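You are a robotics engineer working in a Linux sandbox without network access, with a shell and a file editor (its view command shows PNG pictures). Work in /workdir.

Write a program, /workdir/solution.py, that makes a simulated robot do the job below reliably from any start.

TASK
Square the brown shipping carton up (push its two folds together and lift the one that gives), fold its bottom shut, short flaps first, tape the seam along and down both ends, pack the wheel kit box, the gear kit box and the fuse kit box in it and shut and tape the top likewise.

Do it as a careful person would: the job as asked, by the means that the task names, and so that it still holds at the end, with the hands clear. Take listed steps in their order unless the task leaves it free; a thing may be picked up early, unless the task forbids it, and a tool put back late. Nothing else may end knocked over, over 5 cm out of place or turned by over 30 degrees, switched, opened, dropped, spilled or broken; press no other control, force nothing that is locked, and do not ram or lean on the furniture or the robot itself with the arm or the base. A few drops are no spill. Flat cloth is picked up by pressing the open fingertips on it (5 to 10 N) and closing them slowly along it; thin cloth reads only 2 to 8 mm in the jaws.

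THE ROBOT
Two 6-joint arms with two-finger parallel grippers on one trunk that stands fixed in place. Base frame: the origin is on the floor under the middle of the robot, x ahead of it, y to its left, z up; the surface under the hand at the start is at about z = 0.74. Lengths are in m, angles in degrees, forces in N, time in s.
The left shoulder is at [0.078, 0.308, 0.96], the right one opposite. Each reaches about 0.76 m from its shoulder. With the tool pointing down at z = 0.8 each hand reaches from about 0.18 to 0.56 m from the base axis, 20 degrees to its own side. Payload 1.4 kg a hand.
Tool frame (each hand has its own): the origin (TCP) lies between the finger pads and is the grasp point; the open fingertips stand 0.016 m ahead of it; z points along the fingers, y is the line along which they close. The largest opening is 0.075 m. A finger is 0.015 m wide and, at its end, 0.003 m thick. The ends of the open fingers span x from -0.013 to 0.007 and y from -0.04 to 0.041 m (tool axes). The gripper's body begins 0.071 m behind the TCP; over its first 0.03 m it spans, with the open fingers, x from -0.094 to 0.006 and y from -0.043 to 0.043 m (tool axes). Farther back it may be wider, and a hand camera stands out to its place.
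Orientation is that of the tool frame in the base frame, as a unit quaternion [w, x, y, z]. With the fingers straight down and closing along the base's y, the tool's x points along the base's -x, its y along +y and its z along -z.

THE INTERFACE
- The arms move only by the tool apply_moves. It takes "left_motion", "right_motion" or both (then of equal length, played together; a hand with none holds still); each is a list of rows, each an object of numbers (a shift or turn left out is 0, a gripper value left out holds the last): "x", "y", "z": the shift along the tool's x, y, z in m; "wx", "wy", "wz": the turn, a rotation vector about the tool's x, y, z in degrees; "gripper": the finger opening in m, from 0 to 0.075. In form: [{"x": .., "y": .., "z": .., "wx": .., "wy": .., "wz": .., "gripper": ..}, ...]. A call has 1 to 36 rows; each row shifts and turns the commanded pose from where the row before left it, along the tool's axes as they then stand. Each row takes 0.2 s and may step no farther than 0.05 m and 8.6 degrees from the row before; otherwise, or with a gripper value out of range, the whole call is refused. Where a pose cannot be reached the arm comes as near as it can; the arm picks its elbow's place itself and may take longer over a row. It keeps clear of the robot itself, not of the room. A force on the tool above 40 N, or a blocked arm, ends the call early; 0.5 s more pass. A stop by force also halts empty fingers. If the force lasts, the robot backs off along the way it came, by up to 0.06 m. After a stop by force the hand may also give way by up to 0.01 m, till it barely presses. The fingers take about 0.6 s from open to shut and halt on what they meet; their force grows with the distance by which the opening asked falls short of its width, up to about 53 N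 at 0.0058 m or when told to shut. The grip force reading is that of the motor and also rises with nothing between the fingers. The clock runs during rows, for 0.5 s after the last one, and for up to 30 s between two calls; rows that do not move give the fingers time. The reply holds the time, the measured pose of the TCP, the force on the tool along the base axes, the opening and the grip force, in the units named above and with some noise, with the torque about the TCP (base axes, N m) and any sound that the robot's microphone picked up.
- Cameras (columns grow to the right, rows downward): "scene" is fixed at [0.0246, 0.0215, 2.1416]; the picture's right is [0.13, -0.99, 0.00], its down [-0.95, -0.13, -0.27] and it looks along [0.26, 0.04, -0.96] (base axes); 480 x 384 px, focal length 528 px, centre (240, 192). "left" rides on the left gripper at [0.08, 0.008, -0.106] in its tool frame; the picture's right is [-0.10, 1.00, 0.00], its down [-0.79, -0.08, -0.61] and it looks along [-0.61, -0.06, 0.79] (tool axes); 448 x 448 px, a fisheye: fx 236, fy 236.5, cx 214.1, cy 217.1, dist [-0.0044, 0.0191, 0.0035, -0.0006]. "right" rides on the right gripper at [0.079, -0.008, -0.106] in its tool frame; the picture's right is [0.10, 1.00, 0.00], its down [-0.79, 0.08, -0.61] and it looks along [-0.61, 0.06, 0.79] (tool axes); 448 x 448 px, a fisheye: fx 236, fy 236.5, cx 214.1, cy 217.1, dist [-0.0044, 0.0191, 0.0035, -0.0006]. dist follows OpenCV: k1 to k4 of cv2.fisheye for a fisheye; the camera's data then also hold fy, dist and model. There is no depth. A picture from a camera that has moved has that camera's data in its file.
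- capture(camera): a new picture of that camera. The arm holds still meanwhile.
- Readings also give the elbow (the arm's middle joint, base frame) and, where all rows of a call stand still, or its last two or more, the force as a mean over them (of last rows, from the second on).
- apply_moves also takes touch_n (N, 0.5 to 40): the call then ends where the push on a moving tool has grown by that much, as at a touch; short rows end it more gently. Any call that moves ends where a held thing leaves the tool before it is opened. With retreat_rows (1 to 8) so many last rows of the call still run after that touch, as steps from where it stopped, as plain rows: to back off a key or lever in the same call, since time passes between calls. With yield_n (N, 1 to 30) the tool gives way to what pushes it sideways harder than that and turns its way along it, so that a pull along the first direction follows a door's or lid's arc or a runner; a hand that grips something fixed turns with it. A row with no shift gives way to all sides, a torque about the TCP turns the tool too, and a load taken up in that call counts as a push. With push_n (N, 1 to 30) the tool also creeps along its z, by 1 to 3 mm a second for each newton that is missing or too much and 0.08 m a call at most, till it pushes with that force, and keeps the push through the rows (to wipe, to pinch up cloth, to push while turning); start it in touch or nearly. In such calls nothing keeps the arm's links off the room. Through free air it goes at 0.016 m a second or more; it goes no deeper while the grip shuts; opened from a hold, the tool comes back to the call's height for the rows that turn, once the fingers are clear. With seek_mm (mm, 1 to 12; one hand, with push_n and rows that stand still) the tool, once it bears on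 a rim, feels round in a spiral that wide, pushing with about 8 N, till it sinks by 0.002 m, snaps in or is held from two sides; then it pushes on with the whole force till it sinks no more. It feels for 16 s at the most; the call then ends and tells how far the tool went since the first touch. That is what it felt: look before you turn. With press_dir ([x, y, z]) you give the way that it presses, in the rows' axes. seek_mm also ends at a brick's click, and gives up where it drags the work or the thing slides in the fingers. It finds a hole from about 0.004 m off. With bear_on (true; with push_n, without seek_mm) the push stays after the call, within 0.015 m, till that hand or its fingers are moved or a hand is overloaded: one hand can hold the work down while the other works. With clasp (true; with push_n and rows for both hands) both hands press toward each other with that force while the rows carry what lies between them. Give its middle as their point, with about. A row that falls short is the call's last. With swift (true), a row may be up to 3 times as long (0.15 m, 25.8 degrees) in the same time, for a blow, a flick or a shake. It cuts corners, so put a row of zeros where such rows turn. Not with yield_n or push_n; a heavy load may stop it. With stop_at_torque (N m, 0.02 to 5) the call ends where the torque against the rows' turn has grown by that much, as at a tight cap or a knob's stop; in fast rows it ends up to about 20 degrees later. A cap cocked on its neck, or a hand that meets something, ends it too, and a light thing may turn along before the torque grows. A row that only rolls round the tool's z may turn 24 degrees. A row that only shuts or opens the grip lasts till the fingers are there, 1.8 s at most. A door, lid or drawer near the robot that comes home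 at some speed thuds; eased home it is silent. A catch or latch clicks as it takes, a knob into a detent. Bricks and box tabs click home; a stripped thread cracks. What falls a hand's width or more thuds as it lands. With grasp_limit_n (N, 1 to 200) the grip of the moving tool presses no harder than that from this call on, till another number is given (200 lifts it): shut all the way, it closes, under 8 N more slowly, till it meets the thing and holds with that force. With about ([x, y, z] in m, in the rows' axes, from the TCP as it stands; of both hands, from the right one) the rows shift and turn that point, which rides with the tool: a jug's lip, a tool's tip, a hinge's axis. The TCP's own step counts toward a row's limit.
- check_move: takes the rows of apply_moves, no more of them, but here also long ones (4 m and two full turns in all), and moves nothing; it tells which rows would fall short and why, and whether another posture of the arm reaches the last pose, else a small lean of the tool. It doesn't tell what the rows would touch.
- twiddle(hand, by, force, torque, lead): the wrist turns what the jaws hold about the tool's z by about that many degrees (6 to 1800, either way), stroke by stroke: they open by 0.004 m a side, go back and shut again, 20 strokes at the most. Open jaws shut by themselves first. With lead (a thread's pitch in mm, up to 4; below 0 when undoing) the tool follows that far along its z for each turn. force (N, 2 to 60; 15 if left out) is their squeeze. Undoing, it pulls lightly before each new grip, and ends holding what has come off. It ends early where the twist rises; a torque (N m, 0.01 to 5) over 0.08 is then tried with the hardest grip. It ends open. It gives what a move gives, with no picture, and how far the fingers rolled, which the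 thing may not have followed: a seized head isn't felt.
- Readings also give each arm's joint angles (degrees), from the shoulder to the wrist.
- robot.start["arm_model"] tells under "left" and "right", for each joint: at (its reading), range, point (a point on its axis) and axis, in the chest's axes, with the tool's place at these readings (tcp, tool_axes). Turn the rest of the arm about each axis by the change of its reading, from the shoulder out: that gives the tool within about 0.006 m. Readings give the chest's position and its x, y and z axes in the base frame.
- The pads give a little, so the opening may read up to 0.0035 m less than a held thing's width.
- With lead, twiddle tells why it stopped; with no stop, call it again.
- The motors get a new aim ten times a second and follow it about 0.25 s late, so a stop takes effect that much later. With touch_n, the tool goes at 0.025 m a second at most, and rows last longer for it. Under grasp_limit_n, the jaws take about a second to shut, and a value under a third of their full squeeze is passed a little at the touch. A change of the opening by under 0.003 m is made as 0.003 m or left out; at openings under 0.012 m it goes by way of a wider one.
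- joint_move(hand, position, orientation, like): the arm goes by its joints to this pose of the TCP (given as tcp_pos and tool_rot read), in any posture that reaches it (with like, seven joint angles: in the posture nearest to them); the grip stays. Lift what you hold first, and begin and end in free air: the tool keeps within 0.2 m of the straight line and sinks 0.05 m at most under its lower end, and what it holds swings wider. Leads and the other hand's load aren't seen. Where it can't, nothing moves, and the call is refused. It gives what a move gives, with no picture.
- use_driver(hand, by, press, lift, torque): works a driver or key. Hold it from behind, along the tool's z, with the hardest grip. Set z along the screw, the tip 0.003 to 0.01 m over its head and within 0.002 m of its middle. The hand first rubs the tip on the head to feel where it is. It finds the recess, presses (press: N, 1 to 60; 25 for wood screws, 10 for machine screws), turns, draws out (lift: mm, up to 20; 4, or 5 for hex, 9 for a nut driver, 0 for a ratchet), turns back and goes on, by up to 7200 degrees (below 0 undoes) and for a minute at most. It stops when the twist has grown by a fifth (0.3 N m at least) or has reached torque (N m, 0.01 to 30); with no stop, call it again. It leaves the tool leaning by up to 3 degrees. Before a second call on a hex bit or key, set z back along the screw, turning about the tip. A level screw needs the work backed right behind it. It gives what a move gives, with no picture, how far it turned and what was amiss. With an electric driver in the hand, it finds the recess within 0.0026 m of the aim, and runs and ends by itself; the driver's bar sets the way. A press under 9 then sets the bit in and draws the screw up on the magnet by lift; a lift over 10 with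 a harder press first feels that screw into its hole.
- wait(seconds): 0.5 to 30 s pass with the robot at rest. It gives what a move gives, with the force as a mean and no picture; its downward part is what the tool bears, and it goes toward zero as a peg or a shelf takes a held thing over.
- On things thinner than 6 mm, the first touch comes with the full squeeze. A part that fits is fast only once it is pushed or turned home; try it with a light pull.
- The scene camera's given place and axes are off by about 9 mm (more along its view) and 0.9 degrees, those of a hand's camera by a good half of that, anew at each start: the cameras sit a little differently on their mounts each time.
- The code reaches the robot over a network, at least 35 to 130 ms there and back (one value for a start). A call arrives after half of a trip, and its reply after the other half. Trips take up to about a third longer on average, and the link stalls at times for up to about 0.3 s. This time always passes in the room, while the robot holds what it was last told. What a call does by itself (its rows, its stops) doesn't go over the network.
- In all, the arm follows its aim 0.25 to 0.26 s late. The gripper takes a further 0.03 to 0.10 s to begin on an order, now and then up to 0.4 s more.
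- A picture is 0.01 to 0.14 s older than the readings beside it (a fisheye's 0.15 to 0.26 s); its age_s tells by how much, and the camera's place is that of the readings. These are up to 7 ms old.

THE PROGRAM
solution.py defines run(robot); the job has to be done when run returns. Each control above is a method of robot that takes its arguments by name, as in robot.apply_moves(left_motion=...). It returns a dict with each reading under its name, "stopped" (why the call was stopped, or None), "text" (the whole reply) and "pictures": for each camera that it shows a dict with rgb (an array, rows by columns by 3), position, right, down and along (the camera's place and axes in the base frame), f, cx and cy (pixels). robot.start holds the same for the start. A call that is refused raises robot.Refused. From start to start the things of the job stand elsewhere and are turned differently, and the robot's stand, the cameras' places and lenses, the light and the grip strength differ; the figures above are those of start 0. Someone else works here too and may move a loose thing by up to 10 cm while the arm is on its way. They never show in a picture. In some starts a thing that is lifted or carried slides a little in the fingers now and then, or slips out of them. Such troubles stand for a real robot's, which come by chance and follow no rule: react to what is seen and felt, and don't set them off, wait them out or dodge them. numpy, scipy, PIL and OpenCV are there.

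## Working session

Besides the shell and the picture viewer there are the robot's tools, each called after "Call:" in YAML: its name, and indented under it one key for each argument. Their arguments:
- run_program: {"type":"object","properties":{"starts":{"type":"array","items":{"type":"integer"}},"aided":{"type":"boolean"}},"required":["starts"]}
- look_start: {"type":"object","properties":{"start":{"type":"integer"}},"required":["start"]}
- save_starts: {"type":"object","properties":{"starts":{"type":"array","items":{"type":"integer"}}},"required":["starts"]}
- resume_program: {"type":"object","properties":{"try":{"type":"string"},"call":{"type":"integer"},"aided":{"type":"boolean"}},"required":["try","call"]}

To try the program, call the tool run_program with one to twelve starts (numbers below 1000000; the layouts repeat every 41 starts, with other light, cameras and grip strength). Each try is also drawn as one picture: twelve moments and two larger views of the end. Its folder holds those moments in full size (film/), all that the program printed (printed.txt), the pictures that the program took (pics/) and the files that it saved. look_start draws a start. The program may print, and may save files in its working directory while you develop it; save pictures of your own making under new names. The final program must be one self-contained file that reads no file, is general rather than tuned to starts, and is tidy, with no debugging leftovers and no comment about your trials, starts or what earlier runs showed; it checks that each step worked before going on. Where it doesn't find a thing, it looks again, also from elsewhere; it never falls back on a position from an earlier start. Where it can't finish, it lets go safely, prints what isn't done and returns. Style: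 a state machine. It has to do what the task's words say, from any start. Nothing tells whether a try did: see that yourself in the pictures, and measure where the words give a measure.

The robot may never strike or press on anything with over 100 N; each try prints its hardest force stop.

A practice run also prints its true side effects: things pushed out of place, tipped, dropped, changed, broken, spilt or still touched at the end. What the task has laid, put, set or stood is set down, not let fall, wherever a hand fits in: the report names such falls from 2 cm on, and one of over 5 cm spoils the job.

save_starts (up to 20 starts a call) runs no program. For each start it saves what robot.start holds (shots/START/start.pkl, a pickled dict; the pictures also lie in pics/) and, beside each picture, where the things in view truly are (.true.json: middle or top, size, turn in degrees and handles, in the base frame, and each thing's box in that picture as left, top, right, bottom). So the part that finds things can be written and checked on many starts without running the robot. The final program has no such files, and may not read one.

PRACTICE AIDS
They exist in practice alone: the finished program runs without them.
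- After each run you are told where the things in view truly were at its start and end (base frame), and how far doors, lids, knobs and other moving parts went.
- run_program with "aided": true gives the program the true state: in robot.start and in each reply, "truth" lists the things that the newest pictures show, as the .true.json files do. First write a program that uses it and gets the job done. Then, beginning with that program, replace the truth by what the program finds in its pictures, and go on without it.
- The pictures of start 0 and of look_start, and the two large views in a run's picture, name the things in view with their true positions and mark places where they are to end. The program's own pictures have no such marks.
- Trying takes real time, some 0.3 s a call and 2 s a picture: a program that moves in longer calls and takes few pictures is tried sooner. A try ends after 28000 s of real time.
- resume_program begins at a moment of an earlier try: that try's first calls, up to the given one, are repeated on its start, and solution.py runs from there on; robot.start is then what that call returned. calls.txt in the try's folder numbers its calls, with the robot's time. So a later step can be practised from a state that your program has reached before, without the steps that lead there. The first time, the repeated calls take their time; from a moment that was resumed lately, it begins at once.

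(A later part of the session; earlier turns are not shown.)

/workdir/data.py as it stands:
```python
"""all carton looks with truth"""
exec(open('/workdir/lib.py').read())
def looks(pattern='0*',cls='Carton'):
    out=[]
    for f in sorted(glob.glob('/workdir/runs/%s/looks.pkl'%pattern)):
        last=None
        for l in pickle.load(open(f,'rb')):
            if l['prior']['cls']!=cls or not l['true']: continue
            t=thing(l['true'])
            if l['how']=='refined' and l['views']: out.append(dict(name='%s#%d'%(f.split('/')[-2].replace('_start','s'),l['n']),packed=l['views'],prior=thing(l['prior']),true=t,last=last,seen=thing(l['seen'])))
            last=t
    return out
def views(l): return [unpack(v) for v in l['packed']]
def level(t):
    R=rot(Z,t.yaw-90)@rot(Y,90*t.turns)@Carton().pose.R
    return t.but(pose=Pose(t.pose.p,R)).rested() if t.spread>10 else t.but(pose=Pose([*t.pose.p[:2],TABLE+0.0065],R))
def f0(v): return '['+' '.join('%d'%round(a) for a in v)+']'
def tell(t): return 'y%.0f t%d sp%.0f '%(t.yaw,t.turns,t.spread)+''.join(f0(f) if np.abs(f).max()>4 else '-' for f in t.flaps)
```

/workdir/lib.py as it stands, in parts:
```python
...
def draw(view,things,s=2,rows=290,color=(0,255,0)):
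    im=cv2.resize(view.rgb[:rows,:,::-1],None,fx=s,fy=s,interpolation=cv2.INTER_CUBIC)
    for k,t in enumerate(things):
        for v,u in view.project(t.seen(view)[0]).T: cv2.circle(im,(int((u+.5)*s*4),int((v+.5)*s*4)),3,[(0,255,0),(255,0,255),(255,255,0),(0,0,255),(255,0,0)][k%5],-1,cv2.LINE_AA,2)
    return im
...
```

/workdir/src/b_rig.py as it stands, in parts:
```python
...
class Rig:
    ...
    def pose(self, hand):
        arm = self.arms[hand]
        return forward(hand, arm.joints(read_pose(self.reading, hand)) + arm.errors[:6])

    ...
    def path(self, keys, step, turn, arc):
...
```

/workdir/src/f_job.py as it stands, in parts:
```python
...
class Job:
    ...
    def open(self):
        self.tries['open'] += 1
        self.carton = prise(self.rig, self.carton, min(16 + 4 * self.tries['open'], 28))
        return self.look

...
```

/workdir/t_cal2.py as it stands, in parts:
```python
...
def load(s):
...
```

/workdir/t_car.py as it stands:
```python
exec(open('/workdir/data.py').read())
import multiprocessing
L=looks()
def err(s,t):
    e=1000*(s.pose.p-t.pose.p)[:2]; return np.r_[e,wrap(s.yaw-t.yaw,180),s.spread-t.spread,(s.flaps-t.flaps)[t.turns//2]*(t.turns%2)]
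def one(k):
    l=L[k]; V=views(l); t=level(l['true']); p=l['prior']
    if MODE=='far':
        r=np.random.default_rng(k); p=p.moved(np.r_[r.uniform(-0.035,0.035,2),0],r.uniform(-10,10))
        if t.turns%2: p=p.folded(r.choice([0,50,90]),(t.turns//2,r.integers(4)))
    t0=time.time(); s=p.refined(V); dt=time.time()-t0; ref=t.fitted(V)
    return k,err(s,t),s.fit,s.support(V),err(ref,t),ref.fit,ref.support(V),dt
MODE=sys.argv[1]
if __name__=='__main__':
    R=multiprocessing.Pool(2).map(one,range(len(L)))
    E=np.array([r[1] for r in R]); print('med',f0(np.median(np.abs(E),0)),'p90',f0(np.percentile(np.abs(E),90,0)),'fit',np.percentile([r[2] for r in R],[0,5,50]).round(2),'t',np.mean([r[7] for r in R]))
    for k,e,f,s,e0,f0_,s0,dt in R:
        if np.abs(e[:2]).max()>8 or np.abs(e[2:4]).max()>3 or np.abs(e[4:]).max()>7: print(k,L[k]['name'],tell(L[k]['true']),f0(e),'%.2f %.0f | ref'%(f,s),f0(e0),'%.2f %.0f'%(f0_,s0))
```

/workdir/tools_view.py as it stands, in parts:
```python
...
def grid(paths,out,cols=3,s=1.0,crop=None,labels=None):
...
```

```bash
cd /workdir; cat lib.py tools_view.py ed.py; export OMP_NUM_THREADS=1; python3 - <<'E'
exec(open('/workdir/data.py').read())
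L=looks()
for k,l in enumerate(L): print(k,l['name'],tell(l['true']),'|',tell(l['prior']), f0(1000*(l['prior'].pose.p-l['true'].pose.p)[:2]), end=' ;; ' if k%2==0 else '\n')
E
```

```text
import pickle, sys, time, glob, os
for _f in ('a_arms','b_rig','c_calib','d_things'): exec(compile(open('/workdir/src/%s.py'%_f).read(),_f,'exec'))
def draw(view,things,s=2,rows=290,color=(0,255,0)):
    im=cv2.resize(view.rgb[:rows,:,::-1],None,fx=s,fy=s,interpolation=cv2.INTER_CUBIC)
    for k,t in enumerate(things):
        for v,u in view.project(t.seen(view)[0]).T: cv2.circle(im,(int((u+.5)*s*4),int((v+.5)*s*4)),3,[(0,255,0),(255,0,255),(255,255,0),(0,0,255),(255,0,0)][k%5],-1,cv2.LINE_AA,2)
    return im
from tools_view import grid
def unpack(d):
    v=View.__new__(View); v.rgb=cv2.imdecode(np.frombuffer(d['png'],np.uint8),1); v.hand=d['hand']; v.q=d['q']; v.pose=Pose(d['p'],d['R']); v.focal,v.centre,v.lens=d['focal'],d['centre'],d['lens']; return v
def thing(d):
    if d is None: return None
    c=globals()[d['cls']]; t=c.__new__(c); vars(t).update(d); t.pose=Pose(*d['pose']); return t
import sys, cv2, numpy as np
def up(path, out, s=3, crop=None):
    im=cv2.imread(path)
    if crop: im=im[crop[1]:crop[3],crop[0]:crop[2]]
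    cv2.imwrite(out, cv2.resize(im,None,fx=s,fy=s,interpolation=cv2.INTER_CUBIC))
def grid(paths,out,cols=3,s=1.0,crop=None,labels=None):
    ims=[]
    for i,p in enumerate(paths):
        im=cv2.imread(p) if isinstance(p,str) else p
        if crop: im=im[crop[1]:crop[3],crop[0]:crop[2]]
        im=cv2.resize(im,None,fx=s,fy=s,interpolation=cv2.INTER_CUBIC if s>1 else cv2.INTER_AREA)
        l=labels[i] if labels else (p[-22:] if isinstance(p,str) else str(i))
        cv2.putText(im,str(l),(3,14),0,0.45,(0,0,0),3);cv2.putText(im,str(l),(3,14),0,0.45,(0,255,255),1)
        ims.append(im)
    h=max(i.shape[0] for i in ims); w=max(i.shape[1] for i in ims)
    rows=(len(ims)+cols-1)//cols
    G=np.zeros((rows*h,cols*w,3),np.uint8)
    for i,im in enumerate(ims):
        r,c=divmod(i,cols); G[r*h:r*h+im.shape[0],c*w:c*w+im.shape[1]]=im
    cv2.imwrite(out,G)
class F:
    def __init__(s,name): s.n='/workdir/'+name; s.s=open(s.n).read()
    def rep(s,a,b):
        assert s.s.count(a)>=1, 'missing: '+a
        s.s=s.s.replace(a,b); open(s.n,'w').write(s.s); return s
    def cut(s,a,b,new):
        i=s.s.index(a); j=s.s.index(b,i+1) if b else len(s.s); s.s=s.s[:i]+new+s.s[j:]; open(s.n,'w').write(s.s); return s
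0 045s2#27 y101 t0 sp2 -- | y101 t0 sp2 -- [0 2] ;; 1 045s2#33 y77 t0 sp2 -- | y90 t0 sp2 -- [-66 41]
2 045s2#39 y84 t0 sp2 -- | y90 t0 sp2 -- [-67 25] ;; 3 045s2#45 y85 t0 sp2 -- | y90 t0 sp2 -- [-69 22]
4 045s2#51 y85 t0 sp2 -- | y90 t0 sp2 -- [-70 21] ;; 5 045s2#63 y87 t0 sp45 -- | y85 t0 sp45 -- [-81 12]
6 045s28#27 y-94 t0 sp2 -- | y-95 t0 sp2 -- [0 0] ;; 7 045s28#33 y-134 t0 sp2 -- | y-134 t0 sp2 -- [0 4]
8 045s28#39 y-164 t0 sp2 -- | y-175 t0 sp2 -- [9 12] ;; 9 045s28#45 y170 t0 sp2 -- | y155 t0 sp2 -- [11 9]
10 045s28#51 y140 t0 sp2 -- | y126 t0 sp2 -- [4 11] ;; 11 045s28#57 y102 t0 sp2 -- | y98 t0 sp2 -- [-3 11]
12 045s28#63 y90 t0 sp2 -- | y90 t0 sp2 -- [-15 -2] ;; 13 045s28#75 y91 t0 sp45 -- | y89 t0 sp45 -- [-5 6]
14 045s28#87 y91 t0 sp88 -- | y91 t0 sp90 -- [4 1] ;; 15 045s28#96 y90 t1 sp88 -- | y90 t1 sp88 -- [28 -2]
16 045s32#27 y89 t0 sp2 -- | y89 t0 sp2 -- [0 1] ;; 17 045s32#33 y89 t0 sp2 -- | y90 t0 sp2 -- [-18 16]
18 045s32#39 y90 t0 sp2 -- | y90 t0 sp2 -- [-15 10] ;; 19 045s32#51 y90 t0 sp46 -- | y90 t0 sp45 -- [-10 3]
20 045s32#63 y90 t0 sp88 -- | y90 t0 sp90 -- [2 -3] ;; 21 045s32#72 y94 t1 sp85 -- | y90 t1 sp88 -- [9 -4]
22 045s6#27 y105 t0 sp2 -- | y106 t0 sp2 -- [0 0] ;; 23 045s6#33 y91 t0 sp2 -- | y90 t0 sp2 -- [3 16]
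24 047s32#81 y112 t1 sp69 [4 -2 11 -1]- | y94 t1 sp85 [0 0 50 0]- [-5 -4] ;; 25 047s32#88 y122 t1 sp65 [4 -2 9 -1]- | y90 t1 sp69 [4 -2 11 -1]- [-22 6]
26 047s32#95 y143 t1 sp63 [4 -2 9 -1]- | y90 t1 sp65 [4 -2 9 -1]- [-54 0] ;; 27 047s32#102 y164 t1 sp67 [4 -1 9 -1]- | y90 t1 sp63 [4 -2 9 -1]- [-90 -19]
28 049s32#84 y92 t1 sp94 [0 0 13 -1]- | y94 t1 sp90 [0 0 90 0]- [6 -27] ;; 29 049s32#96 y94 t1 sp56 [1 -2 8 0]- | y92 t1 sp90 [90 0 13 -1]- [32 61]
30 049s32#103 y117 t1 sp55 [1 -3 9 0]- | y90 t1 sp56 [1 -2 8 0]- [3 4] ;; 31 049s32#110 y137 t1 sp54 [1 -4 9 0]- | y90 t1 sp55 [1 -3 9 0]- [-15 2]
32 049s32#117 y164 t1 sp59 [1 -3 9 0]- | y90 t1 sp54 [1 -4 9 0]- [-57 -9] ;; 33 051s32#80 y96 t1 sp85 [0 -2 33 0]- | y94 t1 sp85 [0 0 50 0]- [-5 -17]
34 051s32#88 y100 t1 sp86 [20 -2 32 -1]- | y96 t1 sp85 [50 -2 33 0]- [5 20] ;; 35 051s32#96 y100 t1 sp87 [42 -2 32 -2]- | y100 t1 sp86 [50 -2 32 -1]- [-1 9]
36 051s32#104 y99 t1 sp88 [97 -2 97 -2]- | y100 t1 sp87 [90 -2 90 -2]- [-1 -2] ;; 37 051s32#111 y125 t1 sp88 [97 -2 96 -2]- | y125 t1 sp88 [97 -2 97 -2]- [1 0]
38 051s32#120 y122 t1 sp87 [97 1 96 52]- | y125 t1 sp88 [97 -2 96 52]- [0 -1] ;; 39 051s32#129 y116 t1 sp88 [97 15 96 52][-1 8 1 0] | y122 t1 sp87 [97 52 96 52]- [-37 -12]
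40 051s32#136 y125 t1 sp87 [97 15 96 52][-1 7 1 0] | y125 t1 sp88 [97 15 96 52][-1 8 1 0] [0 -1] ;; 41 051s32#145 y115 t1 sp88 [97 17 96 52][-1 8 1 0] | y125 t1 sp87 [97 52 96 52][-1 7 1 0] [-37 -15]
42 051s32#152 y126 t1 sp87 [97 17 96 52][-1 7 1 0] | y125 t1 sp88 [97 17 96 52][-1 8 1 0] [1 -2] ;; 43 051s32#161 y116 t1 sp88 [97 18 96 52][-1 8 1 0] | y126 t1 sp87 [97 52 96 52][-1 7 1 0] [-40 -12]
44 052s32#93 y93 t1 sp88 [1 -2 57 0]- | y94 t1 sp85 [0 0 50 0]- [-1 -1] ;; 45 052s32#114 y94 t1 sp87 [43 -2 57 0]- | y93 t1 sp88 [50 -2 57 0]- [0 10]
46 052s32#122 y94 t1 sp88 [98 -2 98 -1]- | y94 t1 sp87 [90 -2 90 0]- [0 0] ;; 47 052s32#129 y125 t1 sp88 [98 -1 98 -1]- | y125 t1 sp88 [98 -2 98 -1]- [1 1]
48 052s32#150 y124 t1 sp87 [98 1 98 17]- | y125 t1 sp88 [98 -1 98 50]- [-13 -12] ;; 49 052s32#171 y124 t1 sp87 [98 1 98 18]- | y124 t1 sp87 [98 1 98 50]- [-14 -14]
50 052s32#178 y125 t1 sp87 [98 1 98 18]- | y125 t1 sp87 [98 1 98 18]- [0 -2] ;; 51 052s32#199 y124 t1 sp87 [98 1 98 18]- | y125 t1 sp87 [98 1 98 50]- [-14 -15]
52 053s32#129 y124 t1 sp89 [98 -1 98 -1]- | y125 t1 sp88 [98 -2 98 -1]- [0 1] ;; 53 053s32#152 y124 t1 sp88 [98 -1 98 52]- | y124 t1 sp89 [98 -1 98 50]- [0 0]
54 053s32#175 y129 t1 sp87 [98 52 98 52]- | y124 t1 sp88 [98 50 98 52]- [3 0] ;; 55 054s32#217 y132 t1 sp88 [98 90 98 90]- | y129 t1 sp87 [98 90 98 90]- [-9 7]
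56 054s32#224 y91 t1 sp88 [98 90 98 90]- | y90 t1 sp88 [98 90 98 90]- [3 0] ;; 57 054s32#235 y91 t2 sp88 [96 90 97 90]- | y90 t2 sp88 [98 90 98 90]- [6 0]
58 054s32#246 y89 t3 sp88 [95 90 96 90]- | y90 t3 sp88 [96 90 97 90]- [4 -2] ;; 59 054s32#254 y89 t3 sp88 [95 90 95 90]- | y90 t3 sp88 [95 90 96 90]- [2 -1]
60 054s32#269 y89 t3 sp88 [95 90 95 90]- | y89 t3 sp88 [95 90 95 90]- [0 0] ;; 61 054s32#285 y89 t3 sp88 [95 90 90 90]- | y89 t3 sp88 [95 90 95 90]- [-5 0]
62 054s32#300 y89 t3 sp88 [95 90 90 90]- | y89 t3 sp88 [95 90 90 90]- [0 0] ;; 63 054s32#316 y90 t3 sp88 [90 90 90 90]- | y89 t3 sp88 [95 90 90 90]- [5 -1]
64 054s32#332 y90 t3 sp88 [90 90 90 90]- | y90 t3 sp88 [90 90 90 90]- [-2 0] ;; 65 055s32#340 y88 t3 sp88 [90 90 90 90]- | y90 t3 sp88 [90 90 90 90]- [-1 2]
66 055s32#355 y88 t3 sp88 [90 90 90 90][1 -1 53 -2] | y88 t3 sp88 [90 90 90 90][0 -1 50 -2] [0 0] ;; 67 055s32#369 y88 t3 sp88 [90 90 90 90][54 -1 53 -2] | y88 t3 sp88 [90 90 90 90][50 -1 53 -2] [0 0]
68 055s32#377 y88 t3 sp88 [90 90 90 90][88 -1 84 -2] | y88 t3 sp88 [90 90 90 90][90 -1 90 -2] [0 0] ;; 69 055s32#384 y123 t3 sp88 [90 90 90 90][88 -1 83 -2] | y125 t3 sp88 [90 90 90 90][88 -1 84 -2] [0 0]
70 055s32#399 y124 t3 sp89 [90 90 90 90][88 52 88 -2] | y123 t3 sp88 [90 90 90 90][88 50 83 -2] [0 -1] ;; 71 055s32#414 y127 t3 sp89 [90 90 90 90][88 51 88 52] | y124 t3 sp89 [90 90 90 90][88 52 88 50] [4 -3]
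72 055s32#451 y128 t3 sp89 [90 90 90 90][90 90 90 90] | y127 t3 sp89 [90 90 90 90][88 90 88 90] [0 1] ;; 73 056s2#27 y101 t0 sp2 -- | y101 t0 sp2 -- [0 1]
74 056s2#33 y89 t0 sp2 -- | y90 t0 sp2 -- [-21 15] ;; 75 056s2#39 y90 t0 sp2 -- | y90 t0 sp2 -- [-13 9]
76 056s6#27 y105 t0 sp2 -- | y106 t0 sp2 -- [0 0] ;; 77 056s6#33 y92 t0 sp2 -- | y90 t0 sp2 -- [2 8]
78 056s6#42 y90 t0 sp44 -- | y91 t0 sp45 -- [-15 3] ;; 79 056s6#52 y91 t0 sp91 -- | y90 t0 sp90 -- [3 2]
80 056s6#61 y97 t1 sp78 -- | y90 t1 sp91 -- [5 -2] ;; 81 056s6#77 y96 t1 sp87 [1 -2 56 0]- | y97 t1 sp78 [0 0 50 0]- [2 0]
82 056s6#92 y96 t1 sp88 [56 -2 56 -1]- | y96 t1 sp87 [50 -2 56 0]- [-1 2] ;; 83 056s6#99 y96 t1 sp88 [98 -2 98 -1]- | y96 t1 sp88 [90 -2 90 -1]- [0 -1]
84 056s6#106 y126 t1 sp88 [98 -2 98 -1]- | y125 t1 sp88 [98 -2 98 -1]- [4 -1] ;; 85 056s6#121 y126 t1 sp87 [98 -1 98 52]- | y126 t1 sp88 [98 -2 98 50]- [1 0]
86 056s6#136 y129 t1 sp87 [98 52 98 52]- | y126 t1 sp87 [98 50 98 52]- [7 3] ;; 87 056s7#27 y86 t0 sp2 -- | y86 t0 sp2 -- [0 1]
88 056s7#33 y93 t0 sp2 -- | y90 t0 sp2 -- [-5 3] ;; 89 056s7#42 y94 t0 sp44 -- | y93 t0 sp45 -- [-5 2]
90 056s7#52 y94 t0 sp91 -- | y94 t0 sp90 -- [2 -6] ;; 91 056s7#61 y93 t1 sp85 -- | y90 t1 sp91 -- [12 -3]
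92 056s7#76 y92 t1 sp87 [1 -1 51 0]- | y93 t1 sp85 [0 0 50 0]- [2 -1] ;; 93 056s7#91 y92 t1 sp88 [54 -1 51 -1]- | y92 t1 sp87 [50 -1 51 0]- [0 2]
94 056s7#98 y92 t1 sp88 [98 -1 98 -1]- | y92 t1 sp88 [90 -1 90 -1]- [0 0] ;; 95 056s7#105 y125 t1 sp87 [98 -1 98 -1]- | y125 t1 sp88 [98 -1 98 -1]- [3 -2]
96 056s7#120 y125 t1 sp87 [98 -1 98 52]- | y125 t1 sp87 [98 -1 98 50]- [2 1] ;; 97 056s7#134 y127 t1 sp87 [98 52 98 52]- | y125 t1 sp87 [98 50 98 52]- [5 4]
```

```bash
cd /workdir; export OMP_NUM_THREADS=1; cat > show.py <<'E'
exec(open('/workdir/data.py').read())
L=looks()
ims=[];lab=[]
for k in map(int,sys.argv[1].split(',')):
    l=L[k]; t=level(l['true'])
    for v in views(l): ims.append(draw(v,[t] if len(sys.argv)<3 else [],s=1.6 if len(sys.argv)<3 else 1.6)); lab.append('%d %s'%(k,v.hand))
grid(ims,'/workdir/v/a.png',2,labels=lab)
E
python3 show.py 79,82,86 raw
```

```text
(no output)
```

View /workdir/v/a.png

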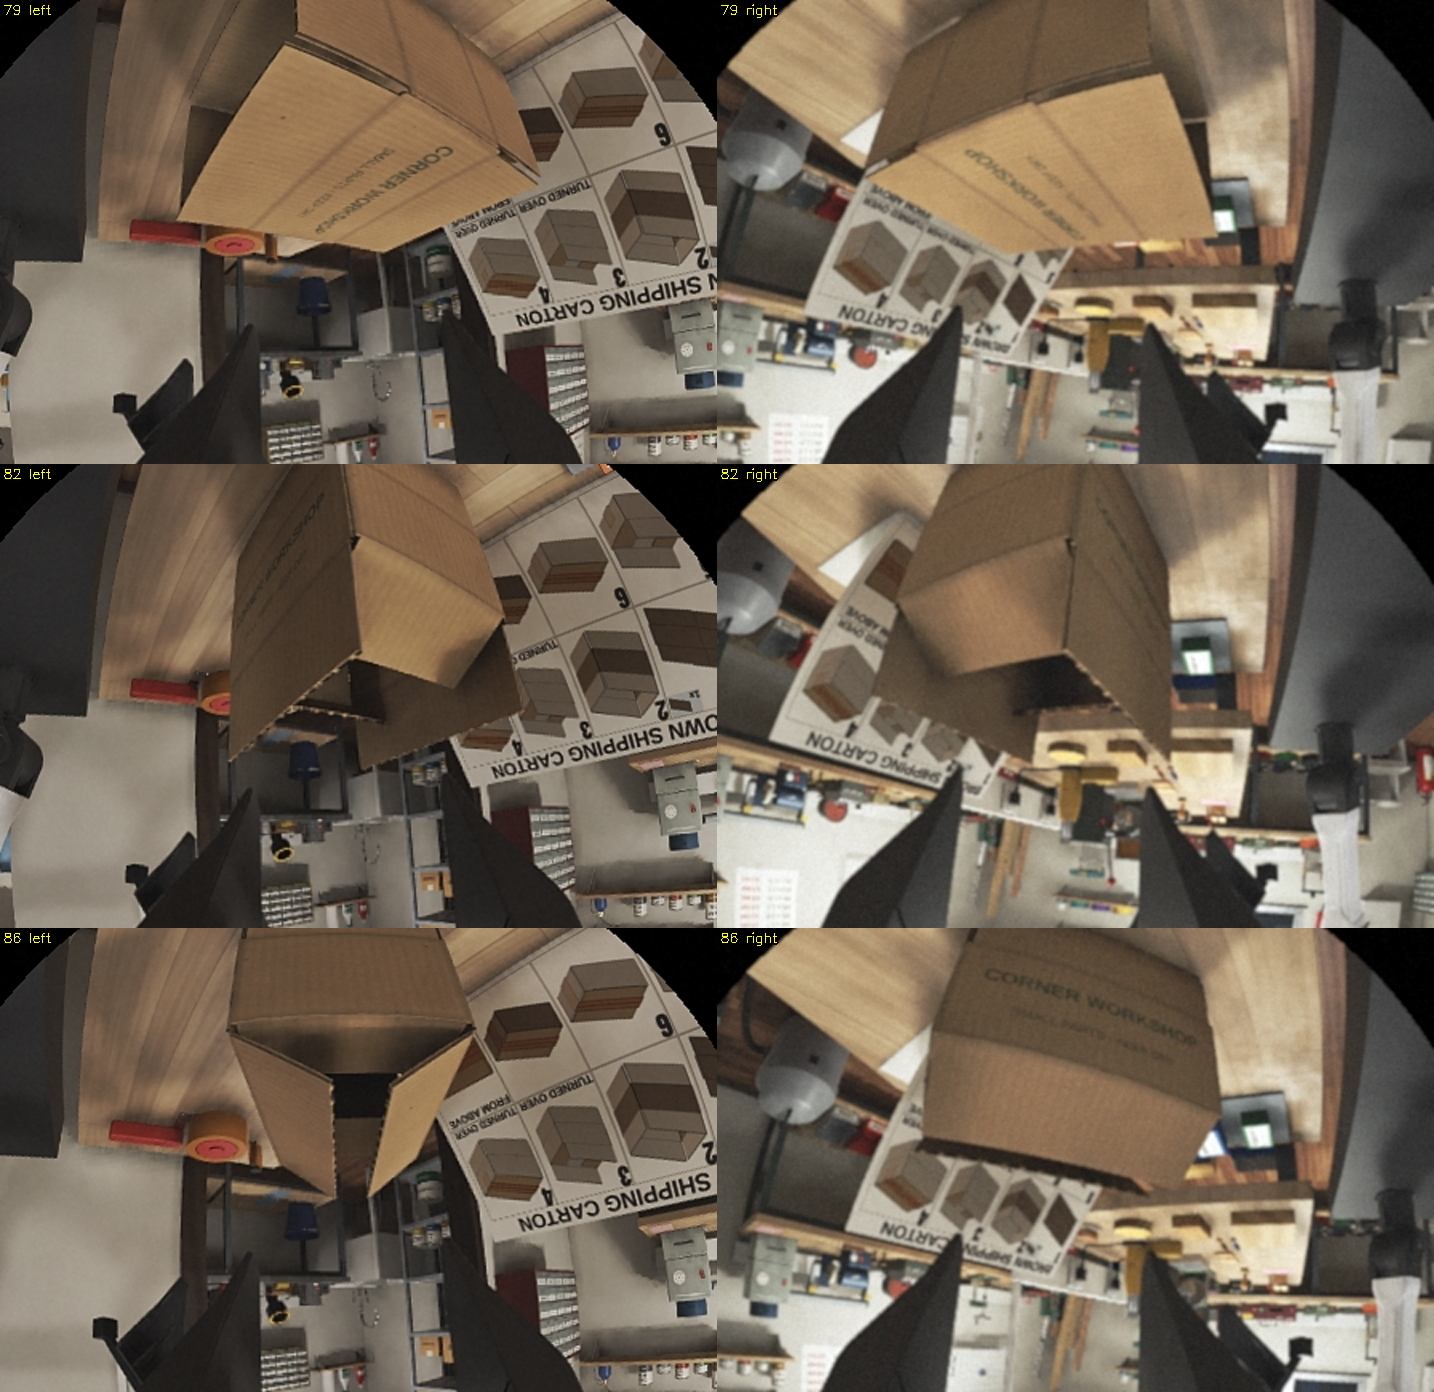

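```bash
cd /workdir; export OMP_NUM_THREADS=1; python3 t_car.py near > /tmp/car.txt; head -1 /tmp/car.txt; wc -l /tmp/car.txt; awk 'NR>1' /tmp/car.txt | cut -c1-150 | awk 'NR%2==0' | head -40
```

```text
med [4 3 0 1 1 1 3 1] p90 [18 15 4 12 13 56 96 6] fit [0.01 0.16 0.28] t 1.925815115169603
59 /tmp/car.txt
3 045s2#45 y85 t0 sp2 -- [-76 8 0 0 0 0 0 0] 0.23 104 | ref [-1 0 0 0 0 0 0 0] 0.41 201
5 045s2#63 y87 t0 sp45 -- [-70 5 -1 -1 0 0 0 0] 0.20 119 | ref [4 -1 -1 -1 0 0 0 0] 0.29 207
15 045s28#96 y90 t1 sp88 -- [-20 2 12 -14 -7 5 -4 1] 0.22 140 | ref [0 4 1 -3 -4 5 -4 -1] 0.23 138
24 047s32#81 y112 t1 sp69 [4 -2 11 -1]- [-1 0 -1 2 -1 10 -7 0] 0.26 148 | ref [-1 0 -1 2 -1 10 -7 -1] 0.27 151
26 047s32#95 y143 t1 sp63 [4 -2 9 -1]- [-80 34 -37 -12 -4 -2 -4 8] 0.14 74 | ref [-5 0 -1 3 -2 2 -3 2] 0.36 177
28 049s32#84 y92 t1 sp94 [0 0 13 -1]- [-4 -5 2 -1 -3 7 -3 1] 0.26 142 | ref [-2 1 0 -2 1 8 -8 0] 0.21 118
30 049s32#103 y117 t1 sp55 [1 -3 9 0]- [11 5 -7 7 11 20 -7 73] 0.16 87 | ref [-2 1 0 1 -1 7 -8 1] 0.31 174
32 049s32#117 y164 t1 sp59 [1 -3 9 0]- [-86 -13 -85 14 -1 4 -5 6] 0.19 95 | ref [-6 6 0 6 2 2 68 -5] 0.33 171
34 051s32#88 y100 t1 sp86 [20 -2 32 -1]- [-2 -1 0 0 -4 6 -12 1] 0.29 154 | ref [-2 0 0 0 -4 6 -13 1] 0.29 154
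36 051s32#104 y99 t1 sp88 [97 -2 97 -2]- [-2 1 0 1 3 7 3 1] 0.27 164 | ref [-2 1 0 1 3 7 3 1] 0.27 164
39 051s32#129 y116 t1 sp88 [97 15 96 52][-1 8 1 0] [-5 10 0 8 -7 59 -7 4] 0.35 180 | ref [-1 2 0 0 2 4 7 4] 0.33 182
43 051s32#161 y116 t1 sp88 [97 18 96 52][-1 8 1 0] [-4 3 0 5 0 56 -103 2] 0.39 219 | ref [-3 1 0 3 3 56 -102 3] 0.35 204
45 052s32#114 y94 t1 sp87 [43 -2 57 0]- [-3 2 1 0 1 7 7 2] 0.26 146 | ref [-3 2 1 0 2 7 7 2] 0.26 147
47 052s32#129 y125 t1 sp88 [98 -1 98 -1]- [-6 -1 -2 4 -96 1 5 2] 0.39 164 | ref [-6 -1 -2 4 -96 1 5 3] 0.39 164
51 052s32#199 y124 t1 sp87 [98 1 98 18]- [-2 3 0 3 -92 4 -112 0] 0.34 174 | ref [-2 2 0 2 -92 4 6 0] 0.39 177
53 053s32#152 y124 t1 sp88 [98 -1 98 52]- [-3 4 -1 4 2 4 8 4] 0.34 155 | ref [-3 4 -1 4 2 4 8 4] 0.34 155
55 054s32#217 y132 t1 sp88 [98 90 98 90]- [-6 0 -1 4 -11 -23 -31 -10] 0.29 162 | ref [-4 -1 -1 2 -10 1 -31 -10] 0.27 149
60 054s32#269 y89 t3 sp88 [95 90 95 90]- [-6 12 0 -12 2 1 0 1] 0.29 163 | ref [0 -1 0 -1 -2 -2 1 7] 0.26 153
66 055s32#355 y88 t3 sp88 [90 90 90 90][1 -1 53 -2] [-4 2 1 -3 -2 0 7 6] 0.26 158 | ref [-1 1 1 1 -1 -1 9 8] 0.26 151
70 055s32#399 y124 t3 sp89 [90 90 90 90][88 52 88 -2] [-4 4 0 -3 0 5 4 1] 0.31 143 | ref [-4 4 0 -3 0 4 4 1] 0.31 143
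72 055s32#451 y128 t3 sp89 [90 90 90 90][90 90 90 90] [-5 0 -1 -4 -50 -14 -80 -36] 0.27 134 | ref [-2 -2 0 -1 -3 -14 -2 9] 0.30 123
80 056s6#61 y97 t1 sp78 -- [-1 6 0 0 0 91 -5 2] 0.23 132 | ref [-1 6 0 1 1 92 -5 2] 0.21 113
82 056s6#92 y96 t1 sp88 [56 -2 56 -1]- [-2 4 0 0 3 101 5 3] 0.32 179 | ref [-2 4 0 0 3 97 5 3] 0.31 177
84 056s6#106 y126 t1 sp88 [98 -2 98 -1]- [-3 4 0 3 -98 0 3 2] 0.40 169 | ref [-3 4 0 3 -98 0 3 2] 0.40 168
86 056s6#136 y129 t1 sp87 [98 52 98 52]- [1 6 0 3 0 1 -31 4] 0.37 182 | ref [1 6 0 2 0 1 -32 3] 0.36 181
91 056s7#61 y93 t1 sp85 -- [-1 1 1 0 -4 10 -4 -1] 0.18 103 | ref [1 3 0 -1 -4 11 -6 -1] 0.17 97
93 056s7#91 y92 t1 sp88 [54 -1 51 -1]- [-4 4 0 -5 9 85 12 2] 0.22 130 | ref [-1 4 0 -2 8 87 10 2] 0.22 125
95 056s7#105 y125 t1 sp87 [98 -1 98 -1]- [5 8 3 -4 1 5 5 2] 0.23 126 | ref [-4 2 -1 3 -102 2 5 -4] 0.27 115
97 056s7#134 y127 t1 sp87 [98 52 98 52]- [2 -8 -2 -5 11 14 -103 6] 0.29 163 | ref [-4 2 -2 5 -11 14 -28 6] 0.28 143
```

```bash
cd /workdir; ls runs | tail -12; ls runs/053_start32/pics | head -30; ls runs/05*/pics | grep scene | wc -l; ls runs/056_start6/ runs/056_start6/film | head -70
```

```text
050_start32
051_start32
052_start32
053_start32
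054_start32
055_start32
056_start19
056_start2
056_start6
056_start7
057_start6
058_start6
148_right.json
148_right.png
155_left.json
155_left.png
156_right.json
156_right.png
161_scene.json
161_scene.png
163_scene.json
163_scene.png
165_scene.json
165_scene.png
167_scene.json
167_scene.png
169_scene.json
169_scene.png
171_scene.json
171_scene.png
173_scene.json
173_scene.png
175_scene.json
175_scene.png
179_left.json
179_left.png
180_right.json
180_right.png
185_scene.json
185_scene.png
187_scene.json
187_scene.png
166
runs/056_start6/:
calls.txt
ck_103.pkl
ck_106.pkl
ck_118.pkl
ck_121.pkl
ck_133.pkl
ck_136.pkl
ck_24.pkl
ck_27.pkl
ck_30.pkl
ck_33.pkl
ck_39.pkl
ck_42.pkl
ck_49.pkl
ck_52.pkl
ck_58.pkl
ck_61.pkl
ck_74.pkl
ck_77.pkl
ck_89.pkl
ck_92.pkl
ck_96.pkl
ck_99.pkl
film
film.png
log.txt
looks.pkl
pics
printed.txt
solution.py

runs/056_start6/film:
00_0s.png
01_23s.png
02_60s.png
03_80s.png
04_101s.png
05_122s.png
06_145s.png
07_173s.png
08_208s.png
09_244s.png
10_288s.png
11_332s.png
```

```bash
cd /workdir; ls -lt --time-style=full-iso . src pt runs | grep '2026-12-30 1[01]' | cut -c25-; for r in 057 058; do echo "## $r"; ls runs/${r}_start6; grep -v '^  \. ' runs/${r}_start6/log.txt | cut -c1-170; tail -c 600 runs/${r}_start6/printed.txt; grep -a '^OPT' runs/${r}_start6/solution.py; done
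```

```text
t   317 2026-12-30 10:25:02.403341374 +0000 show.py
t  1155 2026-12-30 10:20:57.191331180 +0000 t_car.py
t  1023 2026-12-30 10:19:24.979173126 +0000 data.py
t  6269 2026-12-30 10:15:10.042985321 +0000 dry2.py
  7337 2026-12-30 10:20:57.183068330 +0000 c_calib.py
 15169 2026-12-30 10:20:57.182418920 +0000 d_things.py
 18402 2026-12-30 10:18:50.538164159 +0000 e_skills.py
  8052 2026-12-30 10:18:50.534759149 +0000 f_job.py
## 057
calls.txt
ck_136.pkl
film
film.png
log.txt
looks.pkl
pics
printed.txt
probe.pkl
solution.py
== fold_long #136 t259
== tape #136 t259
  r Gun [0.403 -0.480 0.765] y1 e[5 0] -0 fit0.64
  r Gun [0.405 -0.481 0.765] y26 e[2 3] -2 fit0.60
   >> #156 rrrip
   >> #157 rrip
!! [('state', 1347), ('tape', 1199), ('tape', 986), ('_mv', 1381)] Trouble('probed')
== end #160 t323
OPT = dict(truth='Carton')
## 058
calls.txt
ck_136.pkl
film
film.png
log.txt
looks.pkl
pics
printed.txt
solution.py
== fold_long #136 t259
== tape #136 t259
  r Gun ?[0.409 -0.480 0.765] y1 fit0.65
  r Gun ?[0.408 -0.480 0.765] y24 fit0.60
   >> #154 the right forearm leant on something, up to 7 N
   >> #156 rrrip
   >> #157 rrip
P 0.435 -0.1 125 0.045 42 [('A', -40, ['6']), ('B', -40, ['6'])]
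P 0.435 -0.1 125 0.045 54 [('A', -16.0, ['6']), ('B', -16.0, ['6'])]
P 0.435 -0.1 125 0.085 42 [('A', -8.0, ['6']), ('B', -8.0, ['6'])]
P 0.435 -0.1 125 0.085 54 [('A', 0.0, ['6']), ('B', 16.0, ['6'])]
P 0.435 -0.13 125 0.045 42 [('A', -24.0, ['6']), ('B', -16.0, ['6'])]
P 0.435 -0.13 125 0.045 54 [('A', -24.0, ['6']), ('B', 8.0, ['6'])]
P 0.435 -0.13 125 0.085 42 [('A', 8.0, ['6']), ('B', 16.0, ['6'])]
P 0.435 -0.13 125 0.085 54 [('A', 0.0, ['6']), ('B', 32.0, ['6'])]
P 0.435 -0.13 129 0.045 42 [('A', 56.0, ['6']), ('B', 72.0, ['6'])]
P 0.435 -0.13 129 0.045 54 [('A', 32.0, ['4']), ('B', 48.0, ['10'])]
P 0.435 -0.13 129 0.085 42 [('A', 80.0, ['10']), ('B', 80.0, ['10'])]
P 0.435 -0.13 129 0.085 54 [('A', 48.0, ['5']), ('B', 72.0, ['4'])]
P 0.435 -0.16 127 0.045 42 [('A', 32.0, ['6']), ('B', 72.0, ['4'])]
P 0.435 -0.16 127 0.045 54 [('A', 32.0, ['4']), ('B', 56.0, ['4'])]
P 0.435 -0.16 127 0.085 42 [('A', 72.0, ['6']), ('B', 80.0, ['6'])]
P 0.435 -0.16 127 0.085 54 [('A', 48.0, ['5']), ('B', 72.0, ['4'])]
!! [('state', 1347), ('tape', 1199), ('tape', 986), ('_mv', 1394)] Trouble('probed')
== end #160 t323
OPT = dict(truth='Carton')
```

```bash
cd /workdir; python3 - <<'E'
from tools_view import grid
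import glob
f=sorted(glob.glob('runs/053_start32/pics/*scene.png'))
g=[f[0],f[7]]+['shots/%d/pics/000_scene.png'%k for k in (2,6)]
import os
print([os.path.exists(x) for x in g], glob.glob('shots/2/*'))
grid([x for x in g if os.path.exists(x)],'v/a.png',2,s=2.4,crop=(110,70,400,270))
E
```

```text
[True, True, True, True] ['shots/2/start.pkl', 'shots/2/pics']
```

View /workdir/v/a.png

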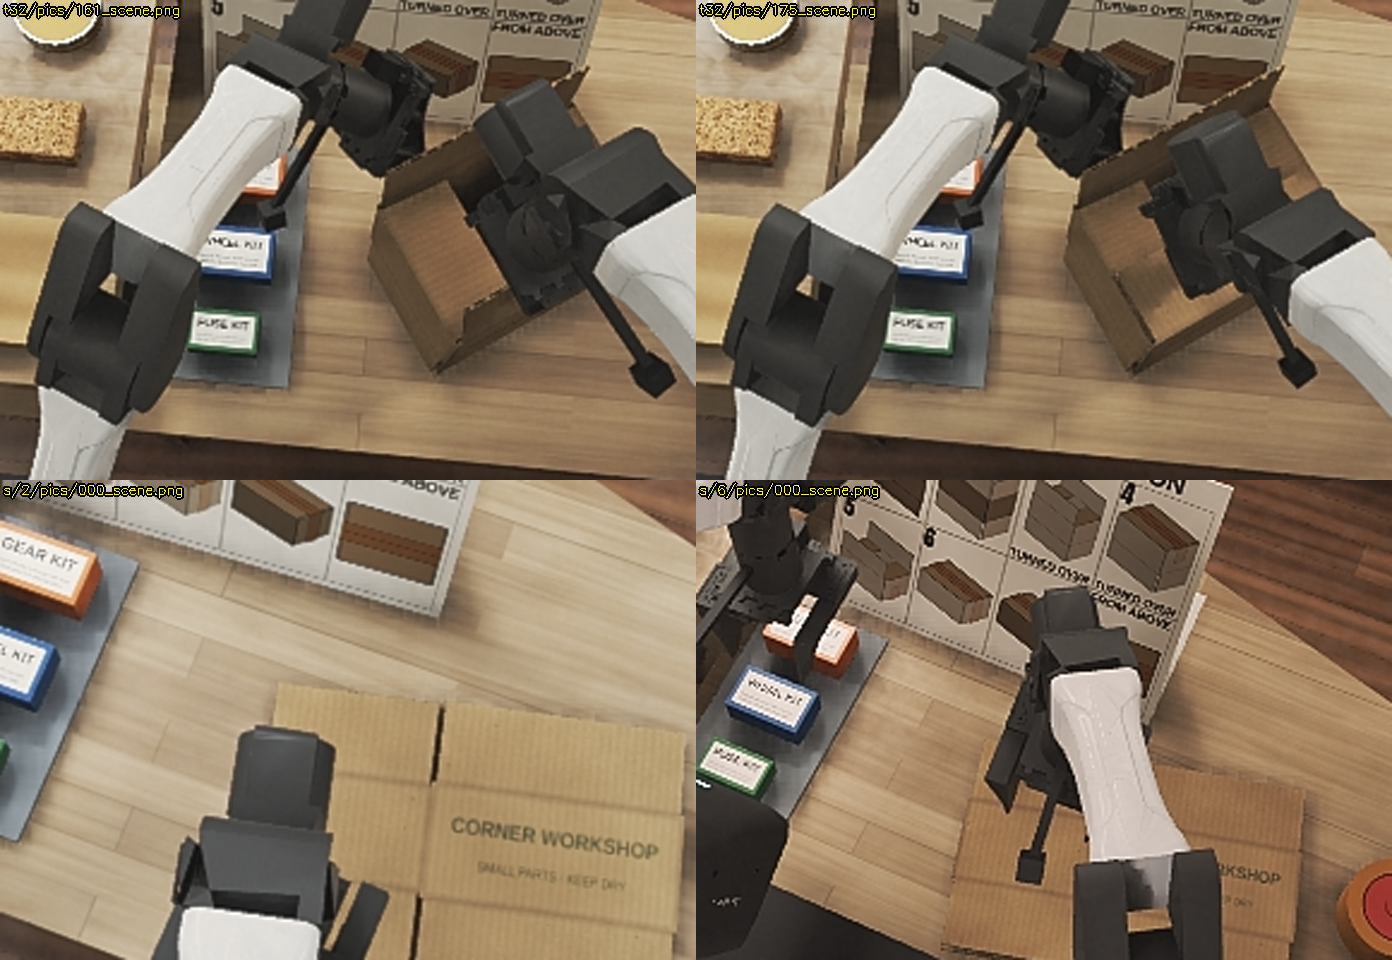

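```bash
cd /workdir; export OMP_NUM_THREADS=1; cat dry2.py; python3 - <<'E'
import pickle,glob,cv2,numpy as np
out=[]
for h in ('left','right'):
    S=[pickle.load(open(f,'rb'))['pictures'][h] for f in glob.glob('shots/*/start.pkl')]
    print(h,len(S),[(k,round(min(p[k] for p in S)),round(max(p[k] for p in S))) for k in ('f','cx','cy')])
    im=np.mean([p['rgb'] for p in S],0).astype(np.uint8)[:,:,::-1].copy()
    cv2.polylines(im,[np.array([(138, 160), (300, 160), (370, 295), (335, 448), (85, 448), (50, 295)])],True,(0,255,0))
    out.append(im)
cv2.imwrite('v/a.png',np.hstack(out))
E
```

```text
"""kinematic dry run of the job over layouts: reach and clearance per skill"""
import sys, pickle, glob, inspect, starts
for _f in sorted(glob.glob('src/?_*.py')): exec(compile(open(_f).read(),_f,'exec'))
exec(open('geo3.py').read().replace('0.043,z,0.004','0.040,z,0.003'))
SK=('slide','prise','square','tumble','shift','crease','overfold','hold_shut','turn_gun','take_gun','lay_gun','tape','hand_over','stow','look','find_gun','survey','pack')
class Stub:
    def __init__(s,n): s.start=pickle.load(open('shots/%d/start.pkl'%n,'rb'))
def where():
    f=sys._getframe(2)
    while f:
        if f.f_code.co_name in SK:
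            name='%s:%d'%(f.f_code.co_name,f.f_lineno)
            if f.f_code.co_name=='look': return name+'<'+where.last
            where.last=f.f_code.co_name; return name
        f=f.f_back
def gun_pts(P):
    L=[(x,-0.017,0,0.016) for x in (-0.14,-0.11,-0.08,-0.05)]+[(0.036+0.04*cos(a),0.009+0.04*sin(a),z,0.015) for a in range(0,360,45) for z in (-0.012,0.012)]+[(0.14,-0.0505,z,0.012) for z in (-0.015,0.015)]+[(0.12,-0.025,z,0.01) for z in (-0.018,0.018)]
    L=np.array(L); return np.c_[P.at(L[:,:3]),L[:,3]]
def panel_d(P,panels):
    out=[]
    for q in panels:
        a,b=q[1]-q[0],q[3]-q[0]; R=np.column_stack([unit(a),unit(b),unit(np.cross(a,b))])
        out.append(boxd(P,q.mean(0),np.array([np.linalg.norm(a)/2,np.linalg.norm(b)/2,0.0015]),R).min())
    return min(out)
def note(kind,v,extra=''):
    k=(note.at,kind)
    if k not in OUT or v<OUT[k][0]: OUT[k]=(v,extra+'/t%d'%JOB.carton.turns)
def orders(self,goals):
    out=[self.order]; note.at=where()
    for g in goals:
        q,m=inverse(self.hand,g); lim=np.minimum(q-JOINT_RANGE[:,0],JOINT_RANGE[:,1]-q)
        note('reach '+self.hand[0],m,'J%d'%(lim.argmin()+1) if lim.min()<=m+1e-9 else 'len'); out.append(Order(g,q,np.zeros(6),g))
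    return out
def send(self,orders,options):
    note.at=where(); S=self.secs=getattr(self,'secs',0)+0.6+0.2*len(next(iter(orders.values())))
    free=sys._getframe(1).f_locals['arc'] or note.at.startswith(('stow','hand_over'))
    C=JOB.carton.pose.at(JOB.carton.panels())+0.004*Z
    for row in zip(*orders.values()):
        for h,o in zip(orders,row): self.arms[h].order=o
        P={h:arm_pts(h,inverse(h,a.order.goal)[0],a.opening if a.opening else HELD.get(h,0))+[0,0,0.004,0] for h,a in self.arms.items()}
        G=None
        if HELD.get('gun') is not None: G=gun_pts(self.goal('right')@HELD['gun'].inverse())+[0,0,0.004,0]
        for h in orders:
            obs=dict(OBS); 
            if JOB.packed==3 or (h=='left' and note.at.startswith(('hand_over','pack'))): obs.pop('kits')
            d,k=clear(np.delete(P[h],[0,11],0),obs); note('room '+h[0],1000*d,k)
            if free: note('carton '+h[0],1000*panel_d(P[h],C))
            if note.at.startswith('overfold'): note('carton long '+h[0],1000*panel_d(P[h],C[[1,3,5,7,9,11]]))
            if note.at.startswith('crease'):
                L=sys._getframe(2).f_locals; e,w=JOB.carton.upper(L['side']); skip=[w,4+4*e+w] if h==L['hand'] else [(w+2)%4]
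                note('carton flaps %s%s'%(h[0],L['side'][:2].astype(int)),*min((1000*panel_d(P[h],C[k:k+1]),'p%d'%k) for k in range(12) if k not in skip))
            if G is None: note('gun '+h[0],1000*apart(P[h],gun_pts(JOB.gun.pose)+[0,0,0.004,0])) if 'gun' not in note.at else 0
        if G is not None:
            obs=dict(OBS); obs.pop('table')
            if JOB.packed==3: obs.pop('kits')
            d,k=clear(np.vstack([G,G[:3]]),obs); note('gunroom',1000*d,k); note('gunleft',1000*apart(G,P['left']))
            if free: note('guncarton',1000*panel_d(G,C))
        if note.at.startswith(('shift','tumble','look')): note('cartonroom',*(lambda d,k:(1000*d,k))(*clear(np.c_[C.reshape(-1,3),np.zeros(48)],{k:v for k,v in OBS.items() if k!='table' and (k!='kits' or JOB.packed<3)})))
        note('arms',1000*apart(P['left'],P['right']))
def grip(self,hand,opening,limit=200):
    self.arms[hand].opening=opening; f=sys._getframe(1)
    if f.f_code.co_name=='take_gun': HELD['gun']=f.f_locals['grasp']; HELD[hand]=0.022
    elif f.f_code.co_name=='take_kit': HELD[hand]=f.f_locals['kit'].size[1]
    elif opening: HELD.pop('gun',None); HELD.pop(hand,None)
    return HELD.get(hand,opening)
Arm.orders=orders; Rig.send=send; Rig.grip=grip; Rig.wait=lambda s,t:setattr(s,'secs',s.secs+t); Rig.view=lambda s,h:None
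Thing.refined=Carton.refined=Kit.refined=Gun.refined=lambda s,*a,**k:s
def survey(self):
    for pair in zip(*SURVEY.values()): self.rig.move({hand: forward(hand, np.array(q, float)) for hand, q in zip(HANDS, pair)}, **TRAVEL)
    self.mat,self.gun_home=np.r_[W,0],self.gun; return self.look
Job.survey=survey
LIM={'cartonroom':10,'reach':2,'room':8,'carton':4,'gun':8,'gunroom':10,'gunleft':30,'guncarton':10,'arms':15}
def one(n):
    global OUT,JOB,OBS,HELD,W
    T=starts.things(n); W=T['wheel kit box']['centre'][:2]; OBS=room(W); OUT={}; HELD={}; JOB=Job(Stub(n))
    c=T['brown shipping carton back wall']; u=rot(Z,-90)@c['axis']; rnd=np.random.default_rng(n)
    JOB.carton=JOB.carton.moved((np.array(c['centre'])+0.075*u)*[1,1,0],azimuth(u)-90)
    g=T.get('red tape gun',dict(centre=[W[0]+rnd.uniform(0,0.08),W[1]-rnd.uniform(0.69,0.74),0],yaw=rnd.uniform(-5,25))); JOB.gun=JOB.gun.moved(np.array(g['centre'])*[1,1,0],g['yaw'])
    JOB.kits=[k.moved(np.array(T[k.name]['centre'])*[1,1,0],-90) for k in JOB.kits]
    state=JOB.survey; k=0
    try:
        while state and k<200: state=state(); k+=1
        if k==200: OUT[('loop','reach')]=(-99,'')
    except (Trouble,StopIteration) as e: OUT[(repr(e),'reach')]=(-99,'')
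    return n,W,JOB.rig.secs,{k:v for k,v in OUT.items() if v[0]<LIM[k[1].split()[0]]}
if __name__=='__main__':
    N=list(range(40)) if sys.argv[1]=='all' else [int(a) for a in sys.argv[1].split(',')]
    ALL=collections.defaultdict(list); secs=[]
    for n,W,t,bad in multiprocessing.Pool(2).imap(one,N):
        secs.append(t)
        for k,v in bad.items(): ALL[k].append((v[0],n,v[1]))
    print('secs',min(secs),max(secs))
    for k,L in ALL.items():
        if len(sys.argv)>2 and not re.match(sys.argv[2],k[0]): continue
        L.sort(); print('%-24s %-9s n=%d '%(*k,len(L)),' '.join('s%d:%.0f%s'%(n,v,e) for v,n,e in L[:4]))
left 46 [('f', 236, 236), ('cx', 214, 214), ('cy', 217, 217)]
right 46 [('f', 236, 236), ('cx', 214, 214), ('cy', 217, 217)]
```

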